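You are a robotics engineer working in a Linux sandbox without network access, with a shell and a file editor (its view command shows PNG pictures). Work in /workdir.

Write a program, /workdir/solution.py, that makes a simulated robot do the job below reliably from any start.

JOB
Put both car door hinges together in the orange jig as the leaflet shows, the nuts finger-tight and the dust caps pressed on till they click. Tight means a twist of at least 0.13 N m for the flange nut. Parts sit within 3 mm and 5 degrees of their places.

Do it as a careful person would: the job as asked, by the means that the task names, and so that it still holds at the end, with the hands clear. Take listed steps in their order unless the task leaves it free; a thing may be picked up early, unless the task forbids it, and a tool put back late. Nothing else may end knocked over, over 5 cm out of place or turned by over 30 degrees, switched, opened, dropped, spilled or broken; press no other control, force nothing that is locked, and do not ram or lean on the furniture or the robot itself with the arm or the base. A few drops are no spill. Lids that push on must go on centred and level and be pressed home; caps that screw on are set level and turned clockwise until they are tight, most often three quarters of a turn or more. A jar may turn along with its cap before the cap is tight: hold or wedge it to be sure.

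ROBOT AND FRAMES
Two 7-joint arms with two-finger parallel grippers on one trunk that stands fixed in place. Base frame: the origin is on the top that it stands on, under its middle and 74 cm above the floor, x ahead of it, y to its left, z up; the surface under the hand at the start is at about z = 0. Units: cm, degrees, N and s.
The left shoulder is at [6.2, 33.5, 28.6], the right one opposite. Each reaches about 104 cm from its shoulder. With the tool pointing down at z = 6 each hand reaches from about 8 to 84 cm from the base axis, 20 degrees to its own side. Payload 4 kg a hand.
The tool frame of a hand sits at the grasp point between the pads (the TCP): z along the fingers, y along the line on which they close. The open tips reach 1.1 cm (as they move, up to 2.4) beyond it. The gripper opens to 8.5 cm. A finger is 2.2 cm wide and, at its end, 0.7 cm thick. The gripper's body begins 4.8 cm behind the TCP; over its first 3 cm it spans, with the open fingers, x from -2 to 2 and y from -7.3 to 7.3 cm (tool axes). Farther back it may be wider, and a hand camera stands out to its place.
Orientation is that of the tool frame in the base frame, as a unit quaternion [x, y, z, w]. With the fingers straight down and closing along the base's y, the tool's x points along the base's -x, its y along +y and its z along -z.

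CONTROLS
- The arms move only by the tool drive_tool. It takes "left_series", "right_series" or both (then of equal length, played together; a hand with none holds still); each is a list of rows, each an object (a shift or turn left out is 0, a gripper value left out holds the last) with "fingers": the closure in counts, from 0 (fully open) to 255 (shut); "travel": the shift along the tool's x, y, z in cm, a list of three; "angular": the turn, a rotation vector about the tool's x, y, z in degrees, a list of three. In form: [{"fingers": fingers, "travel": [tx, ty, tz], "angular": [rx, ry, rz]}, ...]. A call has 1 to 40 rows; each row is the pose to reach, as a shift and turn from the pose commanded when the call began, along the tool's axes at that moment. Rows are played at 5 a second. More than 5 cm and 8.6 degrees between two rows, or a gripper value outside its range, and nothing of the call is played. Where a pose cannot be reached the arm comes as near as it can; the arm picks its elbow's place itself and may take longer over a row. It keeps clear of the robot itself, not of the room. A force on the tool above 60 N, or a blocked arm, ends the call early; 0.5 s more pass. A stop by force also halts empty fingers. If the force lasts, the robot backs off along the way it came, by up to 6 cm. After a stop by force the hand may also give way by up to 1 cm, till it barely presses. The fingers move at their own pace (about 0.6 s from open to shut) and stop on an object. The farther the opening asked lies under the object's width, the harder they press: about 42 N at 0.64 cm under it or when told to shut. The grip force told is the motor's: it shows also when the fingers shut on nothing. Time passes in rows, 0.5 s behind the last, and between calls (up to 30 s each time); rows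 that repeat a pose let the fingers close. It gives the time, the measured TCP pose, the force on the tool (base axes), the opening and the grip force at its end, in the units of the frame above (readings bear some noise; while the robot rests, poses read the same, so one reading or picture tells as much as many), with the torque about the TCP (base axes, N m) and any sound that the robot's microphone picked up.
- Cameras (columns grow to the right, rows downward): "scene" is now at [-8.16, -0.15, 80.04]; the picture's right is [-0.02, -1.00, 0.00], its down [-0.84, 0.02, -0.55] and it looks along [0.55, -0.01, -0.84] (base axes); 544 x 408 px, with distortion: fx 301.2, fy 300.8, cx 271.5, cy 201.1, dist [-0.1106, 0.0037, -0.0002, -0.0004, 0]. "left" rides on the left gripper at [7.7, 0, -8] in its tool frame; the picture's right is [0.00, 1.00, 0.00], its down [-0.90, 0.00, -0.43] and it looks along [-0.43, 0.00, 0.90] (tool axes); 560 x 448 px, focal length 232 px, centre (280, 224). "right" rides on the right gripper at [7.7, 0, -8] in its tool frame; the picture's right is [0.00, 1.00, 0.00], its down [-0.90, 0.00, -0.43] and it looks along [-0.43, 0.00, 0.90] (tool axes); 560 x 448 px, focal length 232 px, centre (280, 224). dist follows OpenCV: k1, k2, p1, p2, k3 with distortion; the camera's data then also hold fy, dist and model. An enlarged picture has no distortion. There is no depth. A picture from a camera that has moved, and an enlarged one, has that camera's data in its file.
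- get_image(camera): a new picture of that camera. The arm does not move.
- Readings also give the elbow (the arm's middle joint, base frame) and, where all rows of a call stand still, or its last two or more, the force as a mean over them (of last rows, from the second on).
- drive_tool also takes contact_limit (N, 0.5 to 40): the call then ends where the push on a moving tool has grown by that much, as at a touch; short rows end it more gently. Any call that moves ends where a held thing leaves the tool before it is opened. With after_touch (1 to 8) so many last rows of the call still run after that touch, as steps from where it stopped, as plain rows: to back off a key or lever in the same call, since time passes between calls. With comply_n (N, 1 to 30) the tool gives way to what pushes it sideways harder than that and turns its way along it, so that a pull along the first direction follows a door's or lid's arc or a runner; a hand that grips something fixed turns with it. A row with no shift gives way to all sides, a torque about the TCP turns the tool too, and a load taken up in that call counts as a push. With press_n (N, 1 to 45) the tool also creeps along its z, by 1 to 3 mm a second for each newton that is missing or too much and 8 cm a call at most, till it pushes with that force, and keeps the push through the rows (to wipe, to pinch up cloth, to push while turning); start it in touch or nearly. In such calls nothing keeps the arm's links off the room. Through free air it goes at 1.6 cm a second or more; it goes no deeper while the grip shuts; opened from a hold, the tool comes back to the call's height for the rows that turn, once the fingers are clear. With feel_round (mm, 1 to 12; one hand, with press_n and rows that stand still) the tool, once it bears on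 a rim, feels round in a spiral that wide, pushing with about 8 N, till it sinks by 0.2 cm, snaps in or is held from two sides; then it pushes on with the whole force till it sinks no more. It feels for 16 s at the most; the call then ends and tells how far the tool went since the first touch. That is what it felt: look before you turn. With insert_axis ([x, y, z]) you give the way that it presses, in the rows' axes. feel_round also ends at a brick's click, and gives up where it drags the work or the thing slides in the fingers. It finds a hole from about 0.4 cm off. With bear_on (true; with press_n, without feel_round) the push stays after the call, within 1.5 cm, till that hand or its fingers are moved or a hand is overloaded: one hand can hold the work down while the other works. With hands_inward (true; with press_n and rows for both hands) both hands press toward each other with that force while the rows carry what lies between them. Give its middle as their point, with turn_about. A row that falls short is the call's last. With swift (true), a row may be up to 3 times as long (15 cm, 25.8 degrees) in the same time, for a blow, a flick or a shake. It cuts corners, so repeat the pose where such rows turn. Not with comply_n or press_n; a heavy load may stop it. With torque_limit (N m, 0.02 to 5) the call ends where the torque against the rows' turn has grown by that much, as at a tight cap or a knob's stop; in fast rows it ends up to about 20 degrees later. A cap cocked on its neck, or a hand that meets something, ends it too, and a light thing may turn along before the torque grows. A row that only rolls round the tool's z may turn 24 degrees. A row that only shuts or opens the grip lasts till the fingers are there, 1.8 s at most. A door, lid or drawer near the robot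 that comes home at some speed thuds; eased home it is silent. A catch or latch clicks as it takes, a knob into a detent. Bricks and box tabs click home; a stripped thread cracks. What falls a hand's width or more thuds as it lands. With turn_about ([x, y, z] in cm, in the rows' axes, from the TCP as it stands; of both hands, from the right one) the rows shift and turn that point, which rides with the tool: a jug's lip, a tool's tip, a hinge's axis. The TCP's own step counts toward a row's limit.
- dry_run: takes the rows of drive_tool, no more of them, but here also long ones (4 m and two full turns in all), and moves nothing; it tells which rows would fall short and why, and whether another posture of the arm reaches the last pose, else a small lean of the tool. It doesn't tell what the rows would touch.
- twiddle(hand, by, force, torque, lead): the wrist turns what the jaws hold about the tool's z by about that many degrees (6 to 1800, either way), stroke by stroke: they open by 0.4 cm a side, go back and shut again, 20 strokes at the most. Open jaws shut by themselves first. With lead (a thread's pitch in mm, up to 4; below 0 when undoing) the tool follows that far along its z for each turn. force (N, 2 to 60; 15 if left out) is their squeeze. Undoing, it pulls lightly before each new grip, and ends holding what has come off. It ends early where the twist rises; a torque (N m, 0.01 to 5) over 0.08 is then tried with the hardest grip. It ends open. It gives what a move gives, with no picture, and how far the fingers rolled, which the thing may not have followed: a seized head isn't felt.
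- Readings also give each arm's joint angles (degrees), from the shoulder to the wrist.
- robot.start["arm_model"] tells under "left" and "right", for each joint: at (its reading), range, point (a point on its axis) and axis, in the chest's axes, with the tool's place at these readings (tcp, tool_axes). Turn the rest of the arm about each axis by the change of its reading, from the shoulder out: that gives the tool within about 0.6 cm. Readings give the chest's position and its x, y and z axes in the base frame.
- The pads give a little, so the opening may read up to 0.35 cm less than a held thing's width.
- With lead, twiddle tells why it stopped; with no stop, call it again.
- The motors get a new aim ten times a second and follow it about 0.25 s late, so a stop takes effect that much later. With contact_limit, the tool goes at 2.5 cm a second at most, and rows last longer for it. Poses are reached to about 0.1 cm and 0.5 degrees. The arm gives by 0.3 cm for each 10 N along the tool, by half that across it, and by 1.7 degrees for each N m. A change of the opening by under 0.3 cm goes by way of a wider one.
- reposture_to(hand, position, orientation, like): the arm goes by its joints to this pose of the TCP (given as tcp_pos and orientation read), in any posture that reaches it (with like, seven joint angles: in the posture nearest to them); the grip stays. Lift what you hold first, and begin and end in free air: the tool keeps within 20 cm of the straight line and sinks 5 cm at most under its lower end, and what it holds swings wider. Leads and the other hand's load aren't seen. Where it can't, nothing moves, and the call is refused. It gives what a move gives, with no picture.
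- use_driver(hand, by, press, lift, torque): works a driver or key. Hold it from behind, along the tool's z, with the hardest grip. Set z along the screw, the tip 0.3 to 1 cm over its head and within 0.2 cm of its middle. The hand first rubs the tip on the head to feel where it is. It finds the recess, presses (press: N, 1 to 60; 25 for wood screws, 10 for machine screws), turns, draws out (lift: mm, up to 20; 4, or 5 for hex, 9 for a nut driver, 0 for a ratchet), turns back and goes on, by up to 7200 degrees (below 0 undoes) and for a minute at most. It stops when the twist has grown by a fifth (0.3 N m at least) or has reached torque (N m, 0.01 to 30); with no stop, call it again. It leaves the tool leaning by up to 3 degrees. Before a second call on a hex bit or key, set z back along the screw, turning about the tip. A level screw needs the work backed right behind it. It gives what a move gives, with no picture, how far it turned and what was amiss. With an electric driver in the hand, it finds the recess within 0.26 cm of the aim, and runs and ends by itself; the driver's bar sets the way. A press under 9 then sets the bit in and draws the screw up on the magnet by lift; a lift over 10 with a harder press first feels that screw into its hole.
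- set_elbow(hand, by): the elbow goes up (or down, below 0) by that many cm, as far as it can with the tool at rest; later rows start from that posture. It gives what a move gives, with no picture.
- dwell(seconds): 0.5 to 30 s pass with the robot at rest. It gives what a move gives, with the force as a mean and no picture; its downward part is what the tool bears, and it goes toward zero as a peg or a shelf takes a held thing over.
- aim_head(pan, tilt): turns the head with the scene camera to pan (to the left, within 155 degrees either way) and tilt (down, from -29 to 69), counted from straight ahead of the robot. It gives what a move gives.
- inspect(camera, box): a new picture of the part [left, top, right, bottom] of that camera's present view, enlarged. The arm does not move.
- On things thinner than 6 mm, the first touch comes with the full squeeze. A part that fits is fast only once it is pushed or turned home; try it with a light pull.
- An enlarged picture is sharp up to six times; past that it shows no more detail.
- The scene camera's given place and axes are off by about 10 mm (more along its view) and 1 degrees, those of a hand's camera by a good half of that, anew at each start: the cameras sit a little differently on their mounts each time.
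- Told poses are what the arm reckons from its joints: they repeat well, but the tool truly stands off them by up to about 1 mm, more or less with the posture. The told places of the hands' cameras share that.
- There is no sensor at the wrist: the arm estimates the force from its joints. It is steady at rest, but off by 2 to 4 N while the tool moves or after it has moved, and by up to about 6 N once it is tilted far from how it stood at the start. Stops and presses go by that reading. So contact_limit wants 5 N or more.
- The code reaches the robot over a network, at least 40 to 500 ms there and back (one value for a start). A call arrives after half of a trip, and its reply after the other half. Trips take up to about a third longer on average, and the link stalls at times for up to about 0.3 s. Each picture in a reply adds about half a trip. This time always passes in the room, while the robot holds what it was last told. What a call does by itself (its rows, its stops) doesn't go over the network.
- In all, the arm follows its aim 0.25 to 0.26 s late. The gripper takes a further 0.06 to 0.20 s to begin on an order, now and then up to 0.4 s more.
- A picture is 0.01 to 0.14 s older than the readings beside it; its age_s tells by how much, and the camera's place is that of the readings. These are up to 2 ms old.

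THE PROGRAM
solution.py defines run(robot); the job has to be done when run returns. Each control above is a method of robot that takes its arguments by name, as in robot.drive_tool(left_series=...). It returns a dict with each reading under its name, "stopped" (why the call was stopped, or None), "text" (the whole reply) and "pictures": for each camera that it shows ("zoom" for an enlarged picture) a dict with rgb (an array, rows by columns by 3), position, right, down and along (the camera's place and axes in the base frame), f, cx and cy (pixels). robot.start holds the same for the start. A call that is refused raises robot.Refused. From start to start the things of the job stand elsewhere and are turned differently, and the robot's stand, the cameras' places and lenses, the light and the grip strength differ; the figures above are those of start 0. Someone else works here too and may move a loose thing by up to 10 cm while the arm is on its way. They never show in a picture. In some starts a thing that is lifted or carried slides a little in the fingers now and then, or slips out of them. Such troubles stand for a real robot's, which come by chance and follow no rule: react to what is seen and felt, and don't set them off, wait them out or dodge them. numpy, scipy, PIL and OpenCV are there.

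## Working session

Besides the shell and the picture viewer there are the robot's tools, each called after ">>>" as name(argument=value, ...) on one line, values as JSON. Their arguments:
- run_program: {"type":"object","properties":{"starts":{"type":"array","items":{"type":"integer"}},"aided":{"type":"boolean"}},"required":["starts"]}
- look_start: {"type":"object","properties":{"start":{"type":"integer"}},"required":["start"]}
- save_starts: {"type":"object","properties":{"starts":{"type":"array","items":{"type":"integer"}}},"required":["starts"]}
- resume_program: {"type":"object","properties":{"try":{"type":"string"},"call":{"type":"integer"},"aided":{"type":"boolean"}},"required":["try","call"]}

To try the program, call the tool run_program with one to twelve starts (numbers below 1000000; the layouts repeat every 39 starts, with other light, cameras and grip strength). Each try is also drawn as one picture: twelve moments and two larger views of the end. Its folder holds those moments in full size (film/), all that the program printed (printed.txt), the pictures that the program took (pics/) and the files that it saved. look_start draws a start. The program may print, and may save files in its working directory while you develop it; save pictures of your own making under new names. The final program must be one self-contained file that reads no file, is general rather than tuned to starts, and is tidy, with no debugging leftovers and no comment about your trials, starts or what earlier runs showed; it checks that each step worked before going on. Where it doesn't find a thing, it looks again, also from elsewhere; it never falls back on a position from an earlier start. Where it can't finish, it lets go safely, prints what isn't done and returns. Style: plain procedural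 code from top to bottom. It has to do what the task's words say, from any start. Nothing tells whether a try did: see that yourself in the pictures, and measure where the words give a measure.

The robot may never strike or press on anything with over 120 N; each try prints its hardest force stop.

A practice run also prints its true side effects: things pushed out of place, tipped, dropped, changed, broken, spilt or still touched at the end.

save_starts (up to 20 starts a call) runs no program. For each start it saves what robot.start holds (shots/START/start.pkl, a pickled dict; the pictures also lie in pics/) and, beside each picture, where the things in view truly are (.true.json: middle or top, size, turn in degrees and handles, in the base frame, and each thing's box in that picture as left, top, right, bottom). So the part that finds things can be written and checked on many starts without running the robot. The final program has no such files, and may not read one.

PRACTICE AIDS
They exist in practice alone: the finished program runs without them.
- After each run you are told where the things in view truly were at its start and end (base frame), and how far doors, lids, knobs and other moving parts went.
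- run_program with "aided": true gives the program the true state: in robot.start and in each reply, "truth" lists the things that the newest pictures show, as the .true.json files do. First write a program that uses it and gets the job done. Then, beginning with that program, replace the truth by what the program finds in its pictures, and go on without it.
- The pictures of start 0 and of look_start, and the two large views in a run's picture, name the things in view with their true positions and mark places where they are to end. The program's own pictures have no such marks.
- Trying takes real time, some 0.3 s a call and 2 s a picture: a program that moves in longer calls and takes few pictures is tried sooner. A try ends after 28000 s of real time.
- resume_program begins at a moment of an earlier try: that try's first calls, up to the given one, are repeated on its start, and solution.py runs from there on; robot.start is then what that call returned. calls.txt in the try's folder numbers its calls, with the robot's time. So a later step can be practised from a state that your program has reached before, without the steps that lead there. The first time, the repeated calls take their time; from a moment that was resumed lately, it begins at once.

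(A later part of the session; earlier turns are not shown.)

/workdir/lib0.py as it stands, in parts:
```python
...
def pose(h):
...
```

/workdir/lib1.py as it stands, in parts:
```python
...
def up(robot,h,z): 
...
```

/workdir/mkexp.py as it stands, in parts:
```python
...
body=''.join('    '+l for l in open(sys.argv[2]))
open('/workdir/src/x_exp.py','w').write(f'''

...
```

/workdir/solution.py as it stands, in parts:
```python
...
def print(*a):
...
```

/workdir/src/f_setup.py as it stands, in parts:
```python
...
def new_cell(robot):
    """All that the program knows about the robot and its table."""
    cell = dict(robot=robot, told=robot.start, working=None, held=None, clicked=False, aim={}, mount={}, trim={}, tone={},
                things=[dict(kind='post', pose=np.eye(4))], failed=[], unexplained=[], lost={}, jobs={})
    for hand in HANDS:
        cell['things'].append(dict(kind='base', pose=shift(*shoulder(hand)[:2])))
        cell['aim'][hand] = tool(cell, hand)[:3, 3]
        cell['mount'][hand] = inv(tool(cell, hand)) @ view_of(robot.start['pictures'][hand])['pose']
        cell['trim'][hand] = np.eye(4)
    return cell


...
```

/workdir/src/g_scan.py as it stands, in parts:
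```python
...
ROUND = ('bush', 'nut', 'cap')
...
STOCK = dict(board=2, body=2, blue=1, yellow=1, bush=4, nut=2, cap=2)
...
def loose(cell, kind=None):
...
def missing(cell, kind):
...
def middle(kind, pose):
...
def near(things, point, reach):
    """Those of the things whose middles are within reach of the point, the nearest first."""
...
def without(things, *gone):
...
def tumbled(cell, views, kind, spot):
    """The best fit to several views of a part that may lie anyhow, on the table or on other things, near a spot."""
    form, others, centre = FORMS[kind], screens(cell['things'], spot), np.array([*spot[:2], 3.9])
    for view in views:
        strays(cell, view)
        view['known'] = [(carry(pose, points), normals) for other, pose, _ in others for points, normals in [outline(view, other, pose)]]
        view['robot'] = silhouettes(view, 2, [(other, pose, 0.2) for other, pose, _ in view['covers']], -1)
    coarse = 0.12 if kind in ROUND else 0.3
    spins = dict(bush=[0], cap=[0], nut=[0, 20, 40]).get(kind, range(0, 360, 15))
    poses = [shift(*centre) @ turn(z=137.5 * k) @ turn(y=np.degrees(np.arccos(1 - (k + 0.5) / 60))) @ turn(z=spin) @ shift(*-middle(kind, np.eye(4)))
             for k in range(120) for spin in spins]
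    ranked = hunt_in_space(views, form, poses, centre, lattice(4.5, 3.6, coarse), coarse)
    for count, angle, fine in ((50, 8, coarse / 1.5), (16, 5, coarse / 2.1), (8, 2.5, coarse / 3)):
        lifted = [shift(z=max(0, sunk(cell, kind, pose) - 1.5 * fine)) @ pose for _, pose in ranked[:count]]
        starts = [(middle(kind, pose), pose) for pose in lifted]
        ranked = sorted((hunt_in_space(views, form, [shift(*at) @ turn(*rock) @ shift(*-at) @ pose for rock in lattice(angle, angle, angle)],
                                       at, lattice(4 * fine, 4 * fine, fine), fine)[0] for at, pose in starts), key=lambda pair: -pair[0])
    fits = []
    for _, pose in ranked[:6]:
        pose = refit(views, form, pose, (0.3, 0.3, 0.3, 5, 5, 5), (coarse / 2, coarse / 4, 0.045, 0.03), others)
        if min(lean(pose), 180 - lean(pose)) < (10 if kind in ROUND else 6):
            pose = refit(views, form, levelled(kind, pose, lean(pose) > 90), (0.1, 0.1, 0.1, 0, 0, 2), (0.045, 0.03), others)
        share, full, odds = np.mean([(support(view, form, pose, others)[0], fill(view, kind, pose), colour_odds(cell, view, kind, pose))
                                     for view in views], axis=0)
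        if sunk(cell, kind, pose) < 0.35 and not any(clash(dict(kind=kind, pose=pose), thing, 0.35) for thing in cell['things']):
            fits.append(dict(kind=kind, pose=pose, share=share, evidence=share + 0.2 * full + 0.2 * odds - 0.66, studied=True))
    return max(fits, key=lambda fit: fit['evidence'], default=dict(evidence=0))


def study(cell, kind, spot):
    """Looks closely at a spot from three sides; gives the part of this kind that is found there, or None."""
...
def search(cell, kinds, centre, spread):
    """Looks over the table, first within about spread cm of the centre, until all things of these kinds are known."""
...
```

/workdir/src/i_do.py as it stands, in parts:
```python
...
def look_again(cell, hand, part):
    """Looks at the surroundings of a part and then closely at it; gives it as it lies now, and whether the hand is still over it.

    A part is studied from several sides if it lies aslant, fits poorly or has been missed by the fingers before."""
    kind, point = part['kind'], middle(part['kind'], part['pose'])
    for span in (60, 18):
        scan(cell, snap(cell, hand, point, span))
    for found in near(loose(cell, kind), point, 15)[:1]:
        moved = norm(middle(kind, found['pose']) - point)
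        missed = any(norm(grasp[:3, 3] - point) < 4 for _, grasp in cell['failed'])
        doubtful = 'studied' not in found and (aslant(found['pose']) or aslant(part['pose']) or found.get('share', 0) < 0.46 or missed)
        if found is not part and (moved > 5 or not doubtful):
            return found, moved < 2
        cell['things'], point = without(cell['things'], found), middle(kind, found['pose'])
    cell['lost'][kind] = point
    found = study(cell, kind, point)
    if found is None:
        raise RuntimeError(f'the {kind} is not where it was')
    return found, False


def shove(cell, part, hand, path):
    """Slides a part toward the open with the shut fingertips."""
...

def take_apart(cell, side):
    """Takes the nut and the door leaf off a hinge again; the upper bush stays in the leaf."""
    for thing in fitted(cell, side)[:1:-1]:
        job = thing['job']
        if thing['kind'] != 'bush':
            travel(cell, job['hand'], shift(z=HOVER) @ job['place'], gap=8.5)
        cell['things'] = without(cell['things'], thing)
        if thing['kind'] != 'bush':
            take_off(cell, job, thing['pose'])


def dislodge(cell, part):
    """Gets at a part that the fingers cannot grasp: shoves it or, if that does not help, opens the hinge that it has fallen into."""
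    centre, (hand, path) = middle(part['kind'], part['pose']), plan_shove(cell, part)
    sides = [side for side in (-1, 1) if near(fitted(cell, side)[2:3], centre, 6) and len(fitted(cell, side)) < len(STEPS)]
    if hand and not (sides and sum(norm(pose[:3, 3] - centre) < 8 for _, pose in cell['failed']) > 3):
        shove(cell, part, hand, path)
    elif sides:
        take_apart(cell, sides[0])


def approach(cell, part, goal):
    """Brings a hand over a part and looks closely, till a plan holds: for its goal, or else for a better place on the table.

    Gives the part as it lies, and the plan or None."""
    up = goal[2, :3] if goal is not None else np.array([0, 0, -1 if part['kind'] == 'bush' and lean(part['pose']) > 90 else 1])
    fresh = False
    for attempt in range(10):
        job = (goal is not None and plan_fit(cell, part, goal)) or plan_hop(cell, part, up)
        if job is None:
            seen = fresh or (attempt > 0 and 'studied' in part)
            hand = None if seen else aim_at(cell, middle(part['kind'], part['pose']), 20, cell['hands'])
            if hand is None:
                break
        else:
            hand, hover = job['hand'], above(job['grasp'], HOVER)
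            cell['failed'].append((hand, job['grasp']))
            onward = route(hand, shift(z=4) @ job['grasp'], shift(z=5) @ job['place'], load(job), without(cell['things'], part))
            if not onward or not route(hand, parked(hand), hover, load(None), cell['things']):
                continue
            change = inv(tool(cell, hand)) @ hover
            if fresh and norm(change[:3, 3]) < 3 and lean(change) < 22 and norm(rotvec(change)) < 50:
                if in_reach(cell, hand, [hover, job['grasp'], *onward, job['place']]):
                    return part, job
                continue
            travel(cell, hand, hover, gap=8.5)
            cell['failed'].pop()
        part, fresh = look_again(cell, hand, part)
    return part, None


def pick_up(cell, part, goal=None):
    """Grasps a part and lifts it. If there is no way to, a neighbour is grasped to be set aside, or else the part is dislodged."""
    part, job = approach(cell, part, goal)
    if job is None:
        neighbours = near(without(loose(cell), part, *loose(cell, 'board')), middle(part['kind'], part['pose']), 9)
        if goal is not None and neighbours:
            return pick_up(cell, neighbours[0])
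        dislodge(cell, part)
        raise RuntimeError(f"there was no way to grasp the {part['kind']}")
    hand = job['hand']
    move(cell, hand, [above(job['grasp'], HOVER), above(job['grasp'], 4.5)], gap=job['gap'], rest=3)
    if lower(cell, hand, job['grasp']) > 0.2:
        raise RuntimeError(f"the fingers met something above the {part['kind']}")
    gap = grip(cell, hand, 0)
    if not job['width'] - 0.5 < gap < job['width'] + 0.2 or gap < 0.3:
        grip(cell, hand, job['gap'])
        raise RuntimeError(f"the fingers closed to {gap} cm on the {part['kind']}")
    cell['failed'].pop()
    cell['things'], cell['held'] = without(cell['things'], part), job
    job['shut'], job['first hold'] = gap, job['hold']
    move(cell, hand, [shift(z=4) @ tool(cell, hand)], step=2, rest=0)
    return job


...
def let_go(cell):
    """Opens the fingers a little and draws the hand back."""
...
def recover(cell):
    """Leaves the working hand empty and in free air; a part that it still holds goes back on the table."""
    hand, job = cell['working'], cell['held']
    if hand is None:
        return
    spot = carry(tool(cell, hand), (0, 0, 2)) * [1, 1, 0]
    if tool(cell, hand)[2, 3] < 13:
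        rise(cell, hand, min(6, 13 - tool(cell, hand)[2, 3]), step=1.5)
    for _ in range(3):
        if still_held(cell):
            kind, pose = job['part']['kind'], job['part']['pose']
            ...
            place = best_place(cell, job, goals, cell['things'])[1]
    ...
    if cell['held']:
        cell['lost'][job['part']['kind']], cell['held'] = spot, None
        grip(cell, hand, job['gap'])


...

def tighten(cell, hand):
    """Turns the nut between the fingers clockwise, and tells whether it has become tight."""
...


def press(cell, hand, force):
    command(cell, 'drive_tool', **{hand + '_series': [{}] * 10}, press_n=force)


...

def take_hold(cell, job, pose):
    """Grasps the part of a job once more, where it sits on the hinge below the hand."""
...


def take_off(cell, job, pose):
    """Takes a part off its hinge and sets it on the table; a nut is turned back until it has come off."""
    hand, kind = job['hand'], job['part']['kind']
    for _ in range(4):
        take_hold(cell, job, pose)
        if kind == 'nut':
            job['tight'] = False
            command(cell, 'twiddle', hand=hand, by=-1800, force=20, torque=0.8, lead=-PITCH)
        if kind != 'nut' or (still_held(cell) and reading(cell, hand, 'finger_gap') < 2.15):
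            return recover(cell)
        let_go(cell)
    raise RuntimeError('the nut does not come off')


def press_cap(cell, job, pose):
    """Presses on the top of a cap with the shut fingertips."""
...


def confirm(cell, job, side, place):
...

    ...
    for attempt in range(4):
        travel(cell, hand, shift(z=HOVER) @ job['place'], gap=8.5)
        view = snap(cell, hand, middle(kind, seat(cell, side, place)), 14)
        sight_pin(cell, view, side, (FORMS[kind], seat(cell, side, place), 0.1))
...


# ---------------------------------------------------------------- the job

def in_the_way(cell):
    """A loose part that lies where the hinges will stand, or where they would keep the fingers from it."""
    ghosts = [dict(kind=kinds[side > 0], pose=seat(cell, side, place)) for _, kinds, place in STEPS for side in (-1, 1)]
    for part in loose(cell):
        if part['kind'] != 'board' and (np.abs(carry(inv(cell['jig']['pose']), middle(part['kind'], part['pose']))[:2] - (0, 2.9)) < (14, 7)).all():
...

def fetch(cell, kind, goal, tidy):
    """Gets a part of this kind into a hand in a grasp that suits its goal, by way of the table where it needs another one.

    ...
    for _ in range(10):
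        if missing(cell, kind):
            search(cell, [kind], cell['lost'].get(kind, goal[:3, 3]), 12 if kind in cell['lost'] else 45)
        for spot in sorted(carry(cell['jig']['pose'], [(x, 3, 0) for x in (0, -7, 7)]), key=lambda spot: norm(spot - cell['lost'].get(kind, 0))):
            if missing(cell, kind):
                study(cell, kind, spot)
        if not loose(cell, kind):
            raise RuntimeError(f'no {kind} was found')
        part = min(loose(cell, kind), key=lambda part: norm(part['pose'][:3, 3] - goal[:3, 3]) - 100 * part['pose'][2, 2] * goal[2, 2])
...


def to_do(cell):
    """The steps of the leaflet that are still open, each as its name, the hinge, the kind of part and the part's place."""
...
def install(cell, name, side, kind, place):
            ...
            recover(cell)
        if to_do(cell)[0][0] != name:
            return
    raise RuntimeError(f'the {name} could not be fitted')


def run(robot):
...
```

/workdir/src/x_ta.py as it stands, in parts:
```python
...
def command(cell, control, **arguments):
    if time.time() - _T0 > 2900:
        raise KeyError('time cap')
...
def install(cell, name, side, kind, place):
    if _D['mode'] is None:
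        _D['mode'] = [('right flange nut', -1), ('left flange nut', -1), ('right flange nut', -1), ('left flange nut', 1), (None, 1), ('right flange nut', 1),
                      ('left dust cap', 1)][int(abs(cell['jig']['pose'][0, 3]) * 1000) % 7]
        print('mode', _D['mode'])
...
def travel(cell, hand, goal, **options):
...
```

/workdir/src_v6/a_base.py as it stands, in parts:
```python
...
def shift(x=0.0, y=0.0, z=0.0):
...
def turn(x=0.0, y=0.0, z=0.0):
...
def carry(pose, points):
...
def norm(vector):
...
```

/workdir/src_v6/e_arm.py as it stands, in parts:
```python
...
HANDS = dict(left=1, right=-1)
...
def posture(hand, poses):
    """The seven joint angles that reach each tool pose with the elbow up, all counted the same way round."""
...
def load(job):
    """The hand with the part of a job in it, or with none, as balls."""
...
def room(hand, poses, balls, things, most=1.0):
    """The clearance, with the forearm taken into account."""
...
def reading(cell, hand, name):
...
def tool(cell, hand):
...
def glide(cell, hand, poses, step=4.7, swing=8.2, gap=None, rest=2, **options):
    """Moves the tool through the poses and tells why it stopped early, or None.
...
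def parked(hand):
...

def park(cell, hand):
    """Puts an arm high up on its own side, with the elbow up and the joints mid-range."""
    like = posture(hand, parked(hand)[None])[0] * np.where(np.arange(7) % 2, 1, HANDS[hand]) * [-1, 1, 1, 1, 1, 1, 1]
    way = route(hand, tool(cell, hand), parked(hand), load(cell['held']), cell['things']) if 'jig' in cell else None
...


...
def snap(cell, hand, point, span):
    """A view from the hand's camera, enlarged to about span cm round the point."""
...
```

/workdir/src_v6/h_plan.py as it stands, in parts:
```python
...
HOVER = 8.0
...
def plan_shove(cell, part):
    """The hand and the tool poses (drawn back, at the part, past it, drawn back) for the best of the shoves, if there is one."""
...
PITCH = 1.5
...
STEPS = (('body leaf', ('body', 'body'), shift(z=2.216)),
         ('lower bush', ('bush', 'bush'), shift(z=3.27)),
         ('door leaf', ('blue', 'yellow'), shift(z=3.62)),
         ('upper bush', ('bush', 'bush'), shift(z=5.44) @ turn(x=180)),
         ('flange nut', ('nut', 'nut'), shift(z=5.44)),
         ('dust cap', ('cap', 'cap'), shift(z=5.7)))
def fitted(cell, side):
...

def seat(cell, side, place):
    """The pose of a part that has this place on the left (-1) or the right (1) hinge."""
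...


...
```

```bash
cd /workdir; export OMP_NUM_THREADS=1 OPENBLAS_NUM_THREADS=1; python3 - <<'E'
def sub(p, old, new):
    p='/workdir/src/'+p; s=open(p).read(); assert s.count(old)==1, (p, old, s.count(old)); open(p,'w').write(s.replace(old,new))

# unscrewing
s=open('/workdir/src/i_do.py').read()
old=s[s.index("def tighten(cell, hand):"):s.index("def press(cell")]
sub('i_do.py', old, '''def twiddle(cell, hand, way, torque):
    """Turns the nut between the fingers clockwise (1) or back (-1), and tells what stopped that."""
    for _ in range(5):
        stop = command(cell, 'twiddle', hand=hand, by=1800 * way, force=15, torque=torque, lead=PITCH * way)['stopped']
        if stop:
            return stop
    return ''


def tighten(cell, hand):
    return 'twist' in twiddle(cell, hand, 1, 0.2)


''')
old=s[s.index("def take_off(cell, job, pose):"):s.index("def press_cap(")]
sub('i_do.py', old, '''def take_off(cell, job, pose):
    """Takes a part off the hinge below the hand and sets it on the table; a nut is turned back until it has come off."""
    for _ in range(3):
        take_hold(cell, job, pose)
        job['tight'] = False
        if job['part']['kind'] != 'nut' or 'come off' in twiddle(cell, job['hand'], -1, 0.8):
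            return recover(cell)
        let_go(cell)
        hover_over(cell, job)
    raise RuntimeError('the nut does not come off')


''')
sub('i_do.py', '''def take_hold(cell, job, pose):''', '''def hover_over(cell, job):
    travel(cell, job['hand'], shift(z=HOVER) @ job['place'], gap=8.5)


def take_hold(cell, job, pose):''')
sub('i_do.py', '''        travel(cell, hand, shift(z=HOVER) @ job['place'], gap=8.5)
        view = snap(''', '''        hover_over(cell, job)
        view = snap(''')
old=s[s.index("def take_apart(cell, side):"):s.index("def dislodge(")]
sub('i_do.py', old, '')
old=s[s.index("def dislodge("):s.index("def approach(")]
sub('i_do.py', old, '''def dislodge(cell, part):
    """Gets at a part that the fingers cannot grasp: shoves it or, if that does not help, opens the hinge that it has fallen into."""
    centre, (hand, path) = middle(part['kind'], part['pose']), plan_shove(cell, part)
    doors = near(hung_doors(cell), centre, 6)
    if hand and not (doors and sum(norm(pose[:3, 3] - centre) < 8 for _, pose in cell['failed']) > 3):
        shove(cell, part, hand, path)
    elif doors:
        take_apart(cell, doors[0]['side'])


''')
sub('i_do.py', '''def press_cap(cell, job, pose):''', '''def take_apart(cell, side):
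    """Takes the nut and the door leaf off a hinge again; the upper bush stays in the leaf."""
    for thing in reversed(fitted(cell, side)[2:]):
        hover_over(cell, thing['job'])
        cell['things'] = without(cell['things'], thing)
        if thing['kind'] != 'bush':
            take_off(cell, thing['job'], thing['pose'])


def press_cap(cell, job, pose):''')
sub('h_plan.py', '''def seat(cell, side, place):''', '''def hung_doors(cell):
    """The fitted door leaves that can still be taken off, since their hinges have no cap yet."""
    return [parts[2] for parts in (fitted(cell, -1), fitted(cell, 1)) if 2 < len(parts) < len(STEPS)]


def seat(cell, side, place):''')

# seeking
old=s[s.index("        if missing(cell, kind):\n            search(cell, [kind]"):s.index("        if not loose(cell, kind):\n            raise RuntimeError(f'no {kind} was found')")]
sub('i_do.py', old, '''        if missing(cell, kind):
            seek(cell, kind, goal)
''')
sub('i_do.py', '''def fetch(cell, kind, goal, tidy):''', '''def seek(cell, kind, goal):
    """Searches the table and the jig for a missing part. After two searches in vain, a hinge is opened that may hide it."""
    doors = near(hung_doors(cell), cell['dropped'], np.inf) if kind in ROUND and cell['sought'][kind] >= 2 and not loose(cell, kind) else []
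    cell['sought'][kind] += 1
    if doors:
        cell['sought'][kind], cell['lost'][kind], cell['dropped'] = 0, doors[0]['pose'][:3, 3], doors[-1]['pose'][:3, 3]
        take_apart(cell, doors[0]['side'])
    centre = cell['lost'].get(kind, goal[:3, 3])
    search(cell, [kind], centre, 12 if kind in cell['lost'] else 45)
    for spot in sorted(carry(cell['jig']['pose'], [(x, 3, 0) for x in (0, -7, 7)]), key=lambda spot: norm(spot - centre)):
        if missing(cell, kind):
            study(cell, kind, spot)
    if doors:
        raise RuntimeError(f'a hinge had to be opened for the {kind}')


def fetch(cell, kind, goal, tidy):''')
sub('i_do.py', '''    cell['things'], cell['held'] = without(cell['things'], part), job
''', '''    cell['things'], cell['held'], cell['sought'][part['kind']] = without(cell['things'], part), job, 0
''')
sub('i_do.py', '''        cell['lost'][job['part']['kind']], cell['held'] = spot, None
''', '''        cell['lost'][job['part']['kind']], cell['dropped'], cell['held'] = spot, spot, None
''')
sub('f_setup.py', "failed=[], unexplained=[], lost={}, jobs={})", "failed=[], unexplained=[], jobs={},\n                lost={}, dropped=np.zeros(3), sought=dict.fromkeys(STOCK, 0))")
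sub('i_do.py', '''        if to_do(cell)[0][0] != name:
            return
''', '''        if to_do(cell)[0][0] != name:
            return
        if attempt > 2 and cell['told']['clock'] > PATIENCE:
            break
''')
sub('i_do.py', '''# ---------------------------------------------------------------- the job

''', '''# ---------------------------------------------------------------- the job

PATIENCE = 3300


''')

# two studies that agree
sub('g_scan.py', '''            fits.append(dict(kind=kind, pose=pose, share=share, evidence=share + 0.2 * full + 0.2 * odds - 0.66, studied=True))
''', '''            confirmed = norm(middle(kind, pose) - spot) < 0.3
            fits.append(dict(kind=kind, pose=pose, share=share, studied=True, confirmed=confirmed,
                             evidence=share + 0.2 * full + 0.2 * odds + 0.07 * confirmed - 0.66))
''')
sub('i_do.py', "        if found is not part and (moved > 5 or not doubtful):", "        if (found is not part or found.pop('confirmed', False)) and (moved > 5 or not doubtful):")

# unwinding
sub('e_arm.py', '''def park(cell, hand):''', '''def unwind(cell, hand):
    """Rolls the tool back where the last joint stands near its end and there is room."""
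    twist = HANDS[hand] * reading(cell, hand, 'joint angles')[6]
    rolls = np.array([tool(cell, hand) @ turn(z=-np.sign(twist) * angle) for angle in range(0, 151, 15)])
    if abs(twist) > 145 and 'jig' in cell and room(hand, rolls, load(cell['held']), cell['things']).min() > 0.5:
        glide(cell, hand, rolls, rest=0)


def park(cell, hand):''')
sub('e_arm.py', '''    like = posture(hand, parked(hand)[None])[0]''', '''    unwind(cell, hand)
    like = posture(hand, parked(hand)[None])[0]''')
E
sed -i 's/time.time() - _T0 > 2900/time.time() - _T0 > 3200/' src/x_ta.py; ./mk.sh x_dev x_ta; sed -n '/^def take_off/,/^def press_cap/p' src/i_do.py; grep -n "'tight'" src/i_do.py
```

```text
2170 solution.py
def take_off(cell, job, pose):
    """Takes a part off the hinge below the hand and sets it on the table; a nut is turned back until it has come off."""
    for _ in range(3):
        take_hold(cell, job, pose)
        job['tight'] = False
        if job['part']['kind'] != 'nut' or 'come off' in twiddle(cell, job['hand'], -1, 0.8):
            return recover(cell)
        let_go(cell)
        hover_over(cell, job)
    raise RuntimeError('the nut does not come off')


def take_apart(cell, side):
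    """Takes the nut and the door leaf off a hinge again; the upper bush stays in the leaf."""
    for thing in reversed(fitted(cell, side)[2:]):
        hover_over(cell, thing['job'])
        cell['things'] = without(cell['things'], thing)
        if thing['kind'] != 'bush':
            take_off(cell, thing['job'], thing['pose'])


def press_cap(cell, job, pose):
303:        job['tight'] = tighten(cell, job['hand'])
330:        job['tight'] = False
370:        off, fast = inv(goal) @ pose, dict(nut=job.get('tight'), cap=cell['clicked']).get(kind, True)
378:            job['tight'] = tighten(cell, hand)
```

```bash
cd /workdir; export OMP_NUM_THREADS=1 OPENBLAS_NUM_THREADS=1; python3 - <<'E'
def sub(p, old, new):
    p='/workdir/src/'+p; s=open(p).read(); assert s.count(old)==1, (p, old, s.count(old)); open(p,'w').write(s.replace(old,new))
sub('i_do.py', '''        hover_over(cell, thing['job'])
        cell['things'] = without(cell['things'], thing)
        if thing['kind'] != 'bush':
            take_off(cell, thing['job'], thing['pose'])
''', '''        if thing['kind'] == 'bush':
            cell['things'] = without(cell['things'], thing)
        else:
            hover_over(cell, thing['job'])
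            cell['things'] = without(cell['things'], thing)
            take_off(cell, thing['job'], thing['pose'])
''')
sub('i_do.py', "PATIENCE = 3300\n", "# From this many seconds on, a step that keeps failing is given up.\nPATIENCE = 3300\n")
sub('x_ta.py', """[('right flange nut', -1), ('left flange nut', -1), ('right flange nut', -1), ('left flange nut', 1), (None, 1), ('right flange nut', 1),
                      ('left dust cap', 1)]""", """[('right flange nut', -1), ('left flange nut', -1), ('right flange nut', -1), ('right flange nut', -1), ('left upper bush', 1), ('right flange nut', 1),
                      ('right upper bush', -1)]""")
E
./mk.sh x_dev x_ta; python3 - <<'E'
import ast,builtins,sys
src=open('/workdir/solution.py').read(); t=ast.parse(src)
g={}; exec(compile(src,'s','exec'),g)
import dis
def names(co):
    for i in dis.get_instructions(co):
        if i.opname=='LOAD_GLOBAL': yield i.argval
    for c in co.co_consts:
        if hasattr(c,'co_code'): yield from names(c)
print('undefined', {n for n in names(compile(src,'s','exec')) if n not in g and not hasattr(builtins,n)})
E
cp -r src src_v7
```

```text
2173 solution.py
undefined set()
```

>>> run_program(starts=[371,373,374,375,377,378,380,383,386,387,389,392])

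```text
start 371: the program ran to its end; ended at 1530 s after 492 calls; force stops 0; side effects: hinge door is still touched; picture: runs/033_start371/film.png
truly, at the start (base frame, cm): body leaf middle [44.3, 6.7, 2.2], turned -81.0 degrees; blue dotted door leaf middle [24.4, 6.9, 2.0], turned -165.0 degrees; flanged bush middle [26.3, 29.9, 2.0], turned 62.0 degrees; flanged bush middle [23.8, 25.1, 2.0], turned 62.0 degrees; body leaf middle [38.3, -17.8, 2.2], turned -101.0 degrees; yellow dotted door leaf middle [44.9, -27.6, 2.0], turned -131.0 degrees; flanged bush middle [23.6, -38.7, 2.0], turned 71.0 degrees; flanged bush middle [21.8, -43.8, 2.0], turned 71.0 degrees; flange nut middle [49.8, 19.8, 0.5], turned 116.0 degrees; dust cap middle [36.5, -2.8, 0.8], turned -109.0 degrees; flange nut middle [18.3, -25.9, 0.5], turned 39.0 degrees; dust cap middle [38.7, -36.6, 0.8], turned -64.0 degrees; leaflet middle [63.4, -9.6, 13.3], turned -94.0 degrees; peg board middle [27.4, 26.3, 1.1], turned -118.0 degrees; peg board middle [25.3, -42.1, 1.1], turned -109.0 degrees
truly, at the end (base frame, cm): body leaf middle [29.5, -15.0, 4.4], turned -90.0 degrees; blue dotted door leaf middle [43.5, -7.9, 6.9], turned -164.0 degrees; flanged bush middle [28.9, -15.0, 3.7], turned 74.0 degrees; flanged bush middle [42.5, -9.8, 6.2], turned -78.0 degrees; body leaf middle [29.4, -5.0, 4.4], turned -90.0 degrees; yellow dotted door leaf middle [27.3, -16.4, 5.6], turned -90.0 degrees; flanged bush middle [28.7, -5.0, 3.7], turned 61.0 degrees; flanged bush middle [28.9, -15.0, 4.9], turned 77.0 degrees; flange nut middle [28.9, -2.2, 2.7], turned 120.0 degrees; dust cap middle [39.5, 14.0, 0.8], turned -78.0 degrees; flange nut middle [43.6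, 2.0, 0.5], turned 150.0 degrees; dust cap middle [38.7, -36.6, 0.8], turned -64.0 degrees; leaflet middle [63.4, -9.6, 13.3], turned -94.0 degrees; peg board middle [27.4, 26.2, 1.1], turned -117.0 degrees; peg board middle [25.2, -42.1, 1.1], turned -109.0 degrees
112 mode ('right flange nut', -1)
765 Trying anew: DROP nut.
1050 Trying anew: the nut is not where it was.
1530 line 1661, in pick_up
    dislodge(cell, part)
    ~~~~~~~~^^^^^^^^^^^^
  File "solution.py", line 1621, in dislodge
    take_apart(cell, doors[0]['side'])
    ~~~~~~~~~~^^^^^^^^^^^^^^^^^^^^^^^^
  File "solution.py", line 2143, in take_apart
    return _apart0(cell, side)
  File "solution.py", line 2076, in g
    r = f(*a, **k)
  File "solution.py", line 1921, in take_apart
    take_off(cell, thing['job'], thing['pose'])
    ~~~~~~~~^^^^^^^^^^^^^^^^^^^^^^^^^^^^^^^^^^^
  File "solution.py", line 1907, in take_off
    return recover(cell)
  File "solution.py", line 1726, in recover
    set_down(cell, shift(z=0.1) @ job['grasp'] if place is None else place)
    ~~~~~~~~^^^^^^^^^^^^^^^^^^^^^^^^^^^^^^^^^^^^^^^^^^^^^^^^^^^^^^^^^^^^^^^
  File "solution.py", line 1699, in set_down
    if lower(cell, job['hand'], place, 6) > 1.2:
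       ~~~~~^^^^^^^^^^^^^^^^^^^^^^^^^^^^^
  File "solution.py", line 2076, in g
    r = f(*a, **k)
  File "solution.py", line 772, in lower
    glide(cell, hand, steps + steps_along((steps or [tool(cell, hand)])[-1], [pose], 0.2, 3), contact_limit=limit)
    ~~~~~^^^^^^^^^^^^^^^^^^^^^^^^^^^^^^^^^^^^^^^^^^^^^^^^^^^^^^^^^^^^^^^^^^^^^^^^^^^^^^^^^^^^^^^^^^^^^^^^^^^^^^^^^
  File "solution.py", line 668, in glide
    if command(cell, 'drive_tool', **{hand + '_series': rows}, **options)['stopped']:
       ~~~~~~~^^^^^^^^^^^^^^^^^^^^^^^^^^^^^^^^^^^^^^^^^^^^^^^^^^^^^^^^^^^
  File "solution.py", line 2146, in command
    raise KeyError('time cap')
KeyError: 'time cap'

end 1530.1 real 3212

start 373: the program ran to its end; ended at 1502 s after 533 calls; force stops 0; side effects: none; picture: runs/033_start373/film.png
truly, at the start (base frame, cm): body leaf middle [46.4, 29.1, 2.2], turned 5.0 degrees; blue dotted door leaf middle [23.9, 15.1, 2.0], turned 88.0 degrees; flanged bush middle [31.9, 30.8, 2.0], turned 81.0 degrees; flanged bush middle [31.1, 25.4, 2.0], turned 81.0 degrees; body leaf middle [20.7, -23.7, 2.2], turned -21.0 degrees; yellow dotted door leaf middle [39.4, -17.1, 2.0], turned 59.0 degrees; flanged bush middle [36.0, -34.5, 2.0], turned 105.0 degrees; flanged bush middle [37.5, -39.7, 2.0], turned 105.0 degrees; flange nut middle [11.5, 26.6, 0.5], turned 172.0 degrees; dust cap middle [41.4, -2.7, 0.8], turned -154.0 degrees; flange nut middle [24.5, -3.1, 1.5], turned 37.0 degrees; dust cap middle [37.0, -9.3, 0.8], turned -68.0 degrees; leaflet middle [62.3, -8.0, 13.3], turned -95.0 degrees; peg board middle [34.2, 27.7, 1.1], turned -99.0 degrees; peg board middle [39.4, -36.4, 1.1], turned -75.0 degrees
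truly, at the end (base frame, cm): body leaf middle [29.5, -10.0, 4.4], turned -90.0 degrees; blue dotted door leaf middle [27.3, 1.5, 5.6], turned -90.0 degrees; flanged bush middle [28.8, 0.0, 3.7], turned 26.0 degrees; flanged bush middle [28.8, 0.0, 4.9], turned 31.0 degrees; body leaf middle [29.4, 0.0, 4.4], turned -91.0 degrees; yellow dotted door leaf middle [27.3, -11.5, 5.6], turned -90.0 degrees; flanged bush middle [28.8, -10.0, 4.9], turned -147.0 degrees; flange nut middle [28.8, 0.0, 6.1], turned 170.0 degrees; dust cap middle [41.4, -2.7, 0.8], turned -154.0 degrees; flange nut middle [43.4, 9.1, 0.5], turned -51.0 degrees; dust cap middle [37.0, -9.3, 0.8], turned -68.0 degrees; peg board middle [34.2, 27.6, 1.1], turned -98.0 degrees; leaflet middle [62.3, -8.0, 13.3], turned -95.0 degrees
103 mode ('right flange nut', -1)
632 Trying anew: DROP nut.
656 Trying anew: the nut is not where it was.
865 Trying anew: there was no way to grasp the nut.
1178 Trying anew: there was no way to grasp the nut.
1255 Trying anew: there was no way to grasp the nut.
1502 Traceback (most recent call last):
  File "solution.py", line 2132, in run
    try: _run(R())
         ~~~~^^^^^
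  File "solution.py", line 2049, in run
    install(cell, *to_do(cell)[0])
    ~~~~~~~^^^^^^^^^^^^^^^^^^^^^^^
  File "solution.py", line 2162, in install
    return _install0(cell, name, side, kind, place)
  File "solution.py", line 2076, in g
    r = f(*a, **k)
  File "solution.py", line 2030, in install
    fit(cell, side, place)
    ~~~^^^^^^^^^^^^^^^^^^^
  File "solution.py", line 1878, in fit
    job['tight'] = tighten(cell, job['hand'])
                   ~~~~~~~^^^^^^^^^^^^^^^^^^^
  File "solution.py", line 1865, in tighten
    return 'twist' in twiddle(cell, hand, 1, 0.2)
                      ~~~~~~~^^^^^^^^^^^^^^^^^^^^
  File "solution.py", line 1858, in twiddle
    stop = command(cell, 'twiddle', hand=hand, by=1800 * way, force=15, torque=torque, lead=PITCH * way)['stopped']
           ~~~~~~~^^^^^^^^^^^^^^^^^^^^^^^^^^^^^^^^^^^^^^^^^^^^^^^^^^^^^^^^^^^^^^^^^^^^^^^^^^^^^^^^^^^^^^
  File "solution.py", line 2146, in command
    raise KeyError('time cap')
KeyError: 'time cap'

end 1501.5 real 3314

start 374: the program ran to its end; ended at 1651 s after 611 calls; force stops 0; side effects: none; picture: runs/033_start374/film.png
truly, at the start (base frame, cm): body leaf middle [43.8, -14.7, 2.2], turned -30.0 degrees; blue dotted door leaf middle [42.5, 9.5, 2.0], turned 49.0 degrees; flanged bush middle [26.4, 21.1, 2.0], turned 64.0 degrees; flanged bush middle [24.0, 16.3, 2.0], turned 64.0 degrees; body leaf middle [15.6, -21.3, 2.2], turned -17.0 degrees; yellow dotted door leaf middle [13.2, -9.5, 2.0], turned 65.0 degrees; flanged bush middle [39.3, -30.3, 2.0], turned 81.0 degrees; flanged bush middle [38.5, -35.6, 2.0], turned 81.0 degrees; flange nut middle [28.8, 27.4, 0.5], turned 110.0 degrees; dust cap middle [46.3, 28.3, 0.8], turned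 17.0 degrees; flange nut middle [14.0, -28.4, 0.5], turned 69.0 degrees; dust cap middle [31.3, -36.4, 0.8], turned -84.0 degrees; leaflet middle [62.0, -10.3, 13.3], turned -91.0 degrees; peg board middle [41.5, -33.4, 1.1], turned -99.0 degrees; peg board middle [27.6, 17.5, 1.1], turned -116.0 degrees
truly, at the end (base frame, cm): body leaf middle [29.4, 0.0, 4.4], turned -89.0 degrees; blue dotted door leaf middle [27.2, 1.4, 5.6], turned -89.0 degrees; flanged bush middle [28.8, 0.0, 3.7], turned 74.0 degrees; flanged bush middle [28.8, -10.0, 4.9], turned -51.0 degrees; body leaf middle [29.4, -10.0, 4.4], turned -91.0 degrees; yellow dotted door leaf middle [27.3, -11.5, 5.6], turned -90.0 degrees; flanged bush middle [28.8, -10.0, 3.7], turned 150.0 degrees; flanged bush middle [28.8, 0.0, 4.9], turned -151.0 degrees; flange nut middle [28.8, 0.0, 5.9], turned 104.0 degrees; dust cap middle [46.3, 28.3, 0.8], turned 17.0 degrees; flange nut middle [28.8, -10.0, 6.0], turned 85.0 degrees; dust cap middle [31.3, -36.4, 0.8], turned -84.0 degrees; peg board middle [41.5, -33.4, 1.1], turned -98.0 degrees; peg board middle [27.6, 17.4, 1.1], turned -115.0 degrees; leaflet middle [62.0, -10.3, 13.3], turned -91.0 degrees
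100 mode ('left upper bush', 1)
369 Trying anew: DROP bush.
633 Trying anew: there was no way to grasp the bush.
665 Trying anew: the bush is not where it was.
892 Trying anew: there was no way to grasp the bush.
945 Trying anew: there was no way to grasp the bush.
961 Trying anew: stopped in row 1 (left hand): the held thing left the tool; the commanded pose is now the measured one.
1452 Trying anew: the nut is not where it was.
1651 Traceback (most recent call last):
  File "solution.py", line 2132, in run
    try: _run(R())
         ~~~~^^^^^
  File "solution.py", line 2049, in run
    install(cell, *to_do(cell)[0])
    ~~~~~~~^^^^^^^^^^^^^^^^^^^^^^^
  File "solution.py", line 2162, in install
    return _install0(cell, name, side, kind, place)
  File "solution.py", line 2076, in g
    r = f(*a, **k)
  File "solution.py", line 2030, in install
    fit(cell, side, place)
    ~~~^^^^^^^^^^^^^^^^^^^
  File "solution.py", line 1878, in fit
    job['tight'] = tighten(cell, job['hand'])
                   ~~~~~~~^^^^^^^^^^^^^^^^^^^
  File "solution.py", line 1865, in tighten
    return 'twist' in twiddle(cell, hand, 1, 0.2)
                      ~~~~~~~^^^^^^^^^^^^^^^^^^^^
  File "solution.py", line 1858, in twiddle
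    stop = command(cell, 'twiddle', hand=hand, by=1800 * way, force=15, torque=torque, lead=PITCH * way)['stopped']
           ~~~~~~~^^^^^^^^^^^^^^^^^^^^^^^^^^^^^^^^^^^^^^^^^^^^^^^^^^^^^^^^^^^^^^^^^^^^^^^^^^^^^^^^^^^^^^
  File "solution.py", line 2146, in command
    raise KeyError('time cap')
KeyError: 'time cap'

end 1650.7 real 3357

start 375: the program ran to its end; ended at 1543 s after 594 calls; force stops 0; side effects: none; picture: runs/033_start375/film.png
truly, at the start (base frame, cm): body leaf middle [41.8, -0.7, 2.2], turned -68.0 degrees; blue dotted door leaf middle [41.7, -21.6, 2.0], turned 174.0 degrees; flanged bush middle [35.9, 26.3, 2.0], turned 84.0 degrees; flanged bush middle [35.3, 20.9, 2.0], turned 84.0 degrees; body leaf middle [11.1, -0.8, 2.2], turned -44.0 degrees; yellow dotted door leaf middle [28.2, -23.9, 2.0], turned -156.0 degrees; flanged bush middle [24.7, -32.9, 2.0], turned 87.0 degrees; flanged bush middle [24.3, -38.3, 2.0], turned 87.0 degrees; flange nut middle [13.4, 23.6, 0.5], turned 9.0 degrees; dust cap middle [18.7, 13.8, 0.8], turned -152.0 degrees; flange nut middle [37.6, -41.5, 0.5], turned 23.0 degrees; dust cap middle [39.5, -35.3, 0.8], turned 139.0 degrees; leaflet middle [61.0, 4.9, 13.3], turned -87.0 degrees; peg board middle [27.2, -35.8, 1.1], turned -93.0 degrees; peg board middle [38.3, 23.3, 1.1], turned -96.0 degrees
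truly, at the end (base frame, cm): body leaf middle [29.5, 0.0, 4.4], turned -90.0 degrees; blue dotted door leaf middle [27.2, 1.5, 5.6], turned -89.0 degrees; flanged bush middle [28.8, 0.1, 3.7], turned 75.0 degrees; flanged bush middle [28.8, 0.1, 4.9], turned -18.0 degrees; body leaf middle [29.5, -10.0, 4.4], turned -90.0 degrees; yellow dotted door leaf middle [27.3, -11.4, 5.6], turned -90.0 degrees; flanged bush middle [28.8, -10.0, 4.9], turned -123.0 degrees; flange nut middle [28.8, 0.1, 6.0], turned 60.0 degrees; dust cap middle [18.7, 13.8, 0.8], turned -152.0 degrees; flange nut middle [37.6, -41.5, 0.5], turned 23.0 degrees; dust cap middle [39.5, -35.3, 0.8], turned 139.0 degrees; peg board middle [38.3, 23.3, 1.1], turned -96.0 degrees; leaflet middle [61.0, 4.9, 13.3], turned -87.0 degrees; peg board middle [27.1, -35.7, 1.1], turned -94.0 degrees
96 mode ('right upper bush', -1)
147 Trying anew: the fingers closed to 0.0 cm on the body.
341 Trying anew: stopped in row 7 (left hand): the held thing left the tool; the commanded pose is now the measured one.
377 Trying anew: stopped in row 14 (left hand): the held thing left the tool; the commanded pose is now the measured one.
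501 Trying anew: stopped in row 8 (left hand): the held thing left the tool; the commanded pose is now the measured one.
602 Trying anew: DROP bush.
861 Trying anew: there was no way to grasp the bush.
921 Trying anew: there was no way to grasp the bush.
933 Trying anew: there was no way to grasp the bush.
1008 Trying anew: there was no way to grasp the bush.
1131 Trying anew: there was no way to grasp the bush.
1196 Trying anew: there was no way to grasp the bush.
1542 Traceback (most recent call last):
  File "solution.py", line 2132, in run
    try: _run(R())
         ~~~~^^^^^
  File "solution.py", line 2049, in run
    install(cell, *to_do(cell)[0])
    ~~~~~~~^^^^^^^^^^^^^^^^^^^^^^^
  File "solution.py", line 2162, in install
    return _install0(cell, name, side, kind, place)
  File "solution.py", line 2076, in g
    r = f(*a, **k)
  File "solution.py", line 2030, in install
    fit(cell, side, place)
    ~~~^^^^^^^^^^^^^^^^^^^
  File "solution.py", line 1878, in fit
    job['tight'] = tighten(cell, job['hand'])
                   ~~~~~~~^^^^^^^^^^^^^^^^^^^
  File "solution.py", line 1865, in tighten
    return 'twist' in twiddle(cell, hand, 1, 0.2)
                      ~~~~~~~^^^^^^^^^^^^^^^^^^^^
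  File "solution.py", line 1858, in twiddle
    stop = command(cell, 'twiddle', hand=hand, by=1800 * way, force=15, torque=torque, lead=PITCH * way)['stopped']
           ~~~~~~~^^^^^^^^^^^^^^^^^^^^^^^^^^^^^^^^^^^^^^^^^^^^^^^^^^^^^^^^^^^^^^^^^^^^^^^^^^^^^^^^^^^^^^
  File "solution.py", line 2146, in command
    raise KeyError('time cap')
KeyError: 'time cap'

end 1542.5 real 3289

start 377: the program ran to its end; ended at 1548 s after 525 calls; force stops 0; side effects: hinge nut is still touched; picture: runs/033_start377/film.png
truly, at the start (base frame, cm): body leaf middle [35.9, 7.3, 2.2], turned 42.0 degrees; blue dotted door leaf middle [23.9, 31.7, 2.0], turned -176.0 degrees; flanged bush middle [27.2, 20.8, 2.0], turned 87.0 degrees; flanged bush middle [26.9, 15.4, 2.0], turned 87.0 degrees; body leaf middle [10.3, -18.0, 2.2], turned -98.0 degrees; yellow dotted door leaf middle [26.7, -28.7, 2.0], turned 158.0 degrees; flanged bush middle [19.9, -42.0, 2.0], turned 61.0 degrees; flange nut middle [17.8, 11.0, 0.5], turned 150.0 degrees; dust cap middle [33.6, 18.4, 1.6], turned 93.0 degrees; flange nut middle [31.4, -1.6, 0.5], turned -144.0 degrees; dust cap middle [17.4, -20.5, 1.3], turned -8.0 degrees; leaflet middle [52.9, -21.3, 13.3], turned -81.0 degrees; peg board middle [29.7, 17.9, 1.1], turned -93.0 degrees
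truly, at the end (base frame, cm): body leaf middle [24.4, -5.0, 4.4], turned -90.0 degrees; blue dotted door leaf middle [22.2, -3.6, 5.6], turned -90.0 degrees; flanged bush middle [23.8, -5.0, 3.7], turned 87.0 degrees; flanged bush middle [23.8, -5.0, 4.9], turned 135.0 degrees; body leaf middle [24.5, -15.0, 4.4], turned -89.0 degrees; yellow dotted door leaf middle [22.3, -16.5, 5.6], turned -91.0 degrees; flanged bush middle [23.8, -15.0, 4.9], turned 77.0 degrees; flange nut middle [25.2, -1.7, 4.4], turned 1.0 degrees; dust cap middle [33.6, 18.4, 1.6], turned 93.0 degrees; flange nut middle [23.8, -5.0, 6.7], turned -57.0 degrees; dust cap middle [18.8, -24.3, 0.8], turned -13.0 degrees; peg board middle [29.7, 17.9, 1.1], turned -93.0 degrees; leaflet middle [52.9, -21.3, 13.3], turned -81.0 degrees; peg board middle [20.9, -45.7, 1.1], turned -119.0 degrees
104 mode ('right flange nut', -1)
179 Trying anew: there was no way to grasp the cap.
580 Trying anew: stopped in row 16 (left hand): the held thing left the tool; the commanded pose is now the measured one.
959 Trying anew: DROP nut.
1018 Trying anew: the nut is not where it was.
1065 Trying anew: the nut is not where it was.
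1548 in install
    return _install0(cell, name, side, kind, place)
  File "solution.py", line 2076, in g
    r = f(*a, **k)
  File "solution.py", line 2029, in install
    jobs[name] = fetch(cell, kind, seat(cell, side, place), attempt % 8 < 6)
                 ~~~~~^^^^^^^^^^^^^^^^^^^^^^^^^^^^^^^^^^^^^^^^^^^^^^^^^^^^^^
  File "solution.py", line 2008, in fetch
    job = pick_up(cell, part, goal) if blocking is None or blocking is part else pick_up(cell, blocking)
          ~~~~~~~^^^^^^^^^^^^^^^^^^
  File "solution.py", line 1661, in pick_up
    dislodge(cell, part)
    ~~~~~~~~^^^^^^^^^^^^
  File "solution.py", line 1621, in dislodge
    take_apart(cell, doors[0]['side'])
    ~~~~~~~~~~^^^^^^^^^^^^^^^^^^^^^^^^
  File "solution.py", line 2143, in take_apart
    return _apart0(cell, side)
  File "solution.py", line 2076, in g
    r = f(*a, **k)
  File "solution.py", line 1921, in take_apart
    take_off(cell, thing['job'], thing['pose'])
    ~~~~~~~~^^^^^^^^^^^^^^^^^^^^^^^^^^^^^^^^^^^
  File "solution.py", line 1908, in take_off
    let_go(cell)
    ~~~~~~^^^^^^
  File "solution.py", line 1691, in let_go
    grip(cell, job['hand'], job['gap'])
    ~~~~^^^^^^^^^^^^^^^^^^^^^^^^^^^^^^^
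  File "solution.py", line 685, in grip
    command(cell, 'drive_tool', **{hand + '_series': [dict(fingers=counts(gap))]})
    ~~~~~~~^^^^^^^^^^^^^^^^^^^^^^^^^^^^^^^^^^^^^^^^^^^^^^^^^^^^^^^^^^^^^^^^^^^^^^^
  File "solution.py", line 2146, in command
    raise KeyError('time cap')
KeyError: 'time cap'

end 1548.3 real 3233

start 378: the program ran to its end; ended at 1468 s after 646 calls; force stops 0; side effects: none; picture: runs/033_start378/film.png
truly, at the start (base frame, cm): body leaf middle [38.0, -2.8, 2.2], turned -48.0 degrees; blue dotted door leaf middle [17.2, 36.2, 2.0], turned 99.0 degrees; flanged bush middle [19.0, 25.3, 2.0], turned 80.0 degrees; flanged bush middle [18.1, 20.0, 2.0], turned 80.0 degrees; body leaf middle [15.8, -35.5, 2.2], turned -99.0 degrees; yellow dotted door leaf middle [43.8, -40.5, 2.0], turned -82.0 degrees; flanged bush middle [25.7, -24.6, 2.0], turned 112.0 degrees; flanged bush middle [27.7, -29.6, 2.0], turned 112.0 degrees; flange nut middle [41.6, 31.1, 0.5], turned 62.0 degrees; dust cap middle [43.2, 36.1, 0.8], turned 65.0 degrees; flange nut middle [11.3, -24.9, 0.5], turned -120.0 degrees; dust cap middle [19.2, -5.4, 0.8], turned -95.0 degrees; leaflet middle [56.1, -6.4, 13.3], turned -97.0 degrees; peg board middle [29.2, -26.1, 1.1], turned -68.0 degrees; peg board middle [21.2, 22.2, 1.1], turned -100.0 degrees
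truly, at the end (base frame, cm): body leaf middle [29.5, 5.0, 4.4], turned -90.0 degrees; blue dotted door leaf middle [27.3, 6.5, 5.6], turned -90.0 degrees; flanged bush middle [48.0, 26.1, 0.9], turned 174.0 degrees; body leaf middle [29.4, -5.0, 4.4], turned -89.0 degrees; yellow dotted door leaf middle [27.2, -6.5, 5.6], turned -90.0 degrees; flanged bush middle [27.7, -29.6, 2.0], turned 112.0 degrees; flange nut middle [41.6, 31.1, 0.5], turned 62.0 degrees; dust cap middle [43.2, 36.1, 0.8], turned 65.0 degrees; flange nut middle [11.3, -24.9, 0.5], turned -120.0 degrees; dust cap middle [19.2, -5.4, 0.8], turned -95.0 degrees; peg board middle [21.2, 22.1, 1.1], turned -100.0 degrees; leaflet middle [56.1, -6.4, 13.3], turned -97.0 degrees
95 mode ('left upper bush', 1)
262 Trying anew: stopped in row 13 (left hand): the held thing left the tool; the commanded pose is now the measured one.
384 Trying anew: stopped in row 10 (left hand): the held thing left the tool; the commanded pose is now the measured one.
675 Trying anew: no blue was found.
781 Trying anew: something is in the way on the table.
946 Trying anew: stopped in row 16 (right hand): the held thing left the tool; the commanded pose is now the measured one.
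1038 Trying anew: DROP bush.
1266 Trying anew: there was no way to grasp the bush.
1468 Traceback (most recent call last):
  File "solution.py", line 2132, in run
    try: _run(R())
         ~~~~^^^^^
  File "solution.py", line 2049, in run
    install(cell, *to_do(cell)[0])
    ~~~~~~~^^^^^^^^^^^^^^^^^^^^^^^
  File "solution.py", line 2162, in install
    return _install0(cell, name, side, kind, place)
  File "solution.py", line 2076, in g
    r = f(*a, **k)
  File "solution.py", line 2029, in install
    jobs[name] = fetch(cell, kind, seat(cell, side, place), attempt % 8 < 6)
                 ~~~~~^^^^^^^^^^^^^^^^^^^^^^^^^^^^^^^^^^^^^^^^^^^^^^^^^^^^^^
  File "solution.py", line 2008, in fetch
    job = pick_up(cell, part, goal) if blocking is None or blocking is part else pick_up(cell, blocking)
          ~~~~~~~^^^^^^^^^^^^^^^^^^
  File "solution.py", line 1667, in pick_up
    gap = grip(cell, hand, 0)
  File "solution.py", line 685, in grip
    command(cell, 'drive_tool', **{hand + '_series': [dict(fingers=counts(gap))]})
    ~~~~~~~^^^^^^^^^^^^^^^^^^^^^^^^^^^^^^^^^^^^^^^^^^^^^^^^^^^^^^^^^^^^^^^^^^^^^^^
  File "solution.py", line 2146, in command
    raise KeyError('time cap')
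KeyError: 'time cap'

end 1468.0 real 3202

start 380: the program ran to its end; ended at 1516 s after 571 calls; force stops 0; side effects: none; picture: runs/033_start380/film.png
truly, at the start (base frame, cm): body leaf middle [18.2, 22.0, 2.2], turned 174.0 degrees; blue dotted door leaf middle [52.2, 18.9, 2.0], turned 42.0 degrees; flanged bush middle [28.6, 26.9, 2.0], turned 95.0 degrees; flanged bush middle [29.2, 21.5, 2.0], turned 95.0 degrees; body leaf middle [19.1, -5.1, 2.2], turned 98.0 degrees; yellow dotted door leaf middle [51.8, -41.7, 2.0], turned 130.0 degrees; flanged bush middle [16.1, -26.6, 2.0], turned 97.0 degrees; flanged bush middle [16.8, -32.0, 2.0], turned 97.0 degrees; flange nut middle [14.4, 35.9, 0.5], turned -179.0 degrees; dust cap middle [27.9, 11.2, 1.8], turned -131.0 degrees; flange nut middle [36.5, -5.2, 0.5], turned -17.0 degrees; dust cap middle [34.7, -45.2, 0.8], turned -78.0 degrees; leaflet middle [51.9, -11.7, 13.3], turned -88.0 degrees; peg board middle [31.6, 24.4, 1.1], turned -85.0 degrees; peg board middle [19.1, -29.0, 1.1], turned -83.0 degrees
truly, at the end (base frame, cm): body leaf middle [29.5, -5.0, 4.4], turned -90.0 degrees; blue dotted door leaf middle [27.3, 6.5, 5.6], turned -89.0 degrees; flanged bush middle [28.8, 5.0, 4.9], turned 119.0 degrees; body leaf middle [29.5, 5.0, 4.4], turned -90.0 degrees; yellow dotted door leaf middle [27.3, -6.4, 5.6], turned -89.0 degrees; flange nut middle [28.8, -5.0, 5.9], turned 14.0 degrees; dust cap middle [28.8, 5.0, 6.5], turned -101.0 degrees; flange nut middle [28.8, 5.0, 5.9], turned -17.0 degrees; dust cap middle [34.7, -45.2, 0.8], turned -78.0 degrees; peg board middle [31.6, 24.4, 1.1], turned -84.0 degrees; leaflet middle [51.9, -11.7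, 13.3], turned -88.0 degrees; peg board middle [19.1, -29.0, 1.1], turned -83.0 degrees
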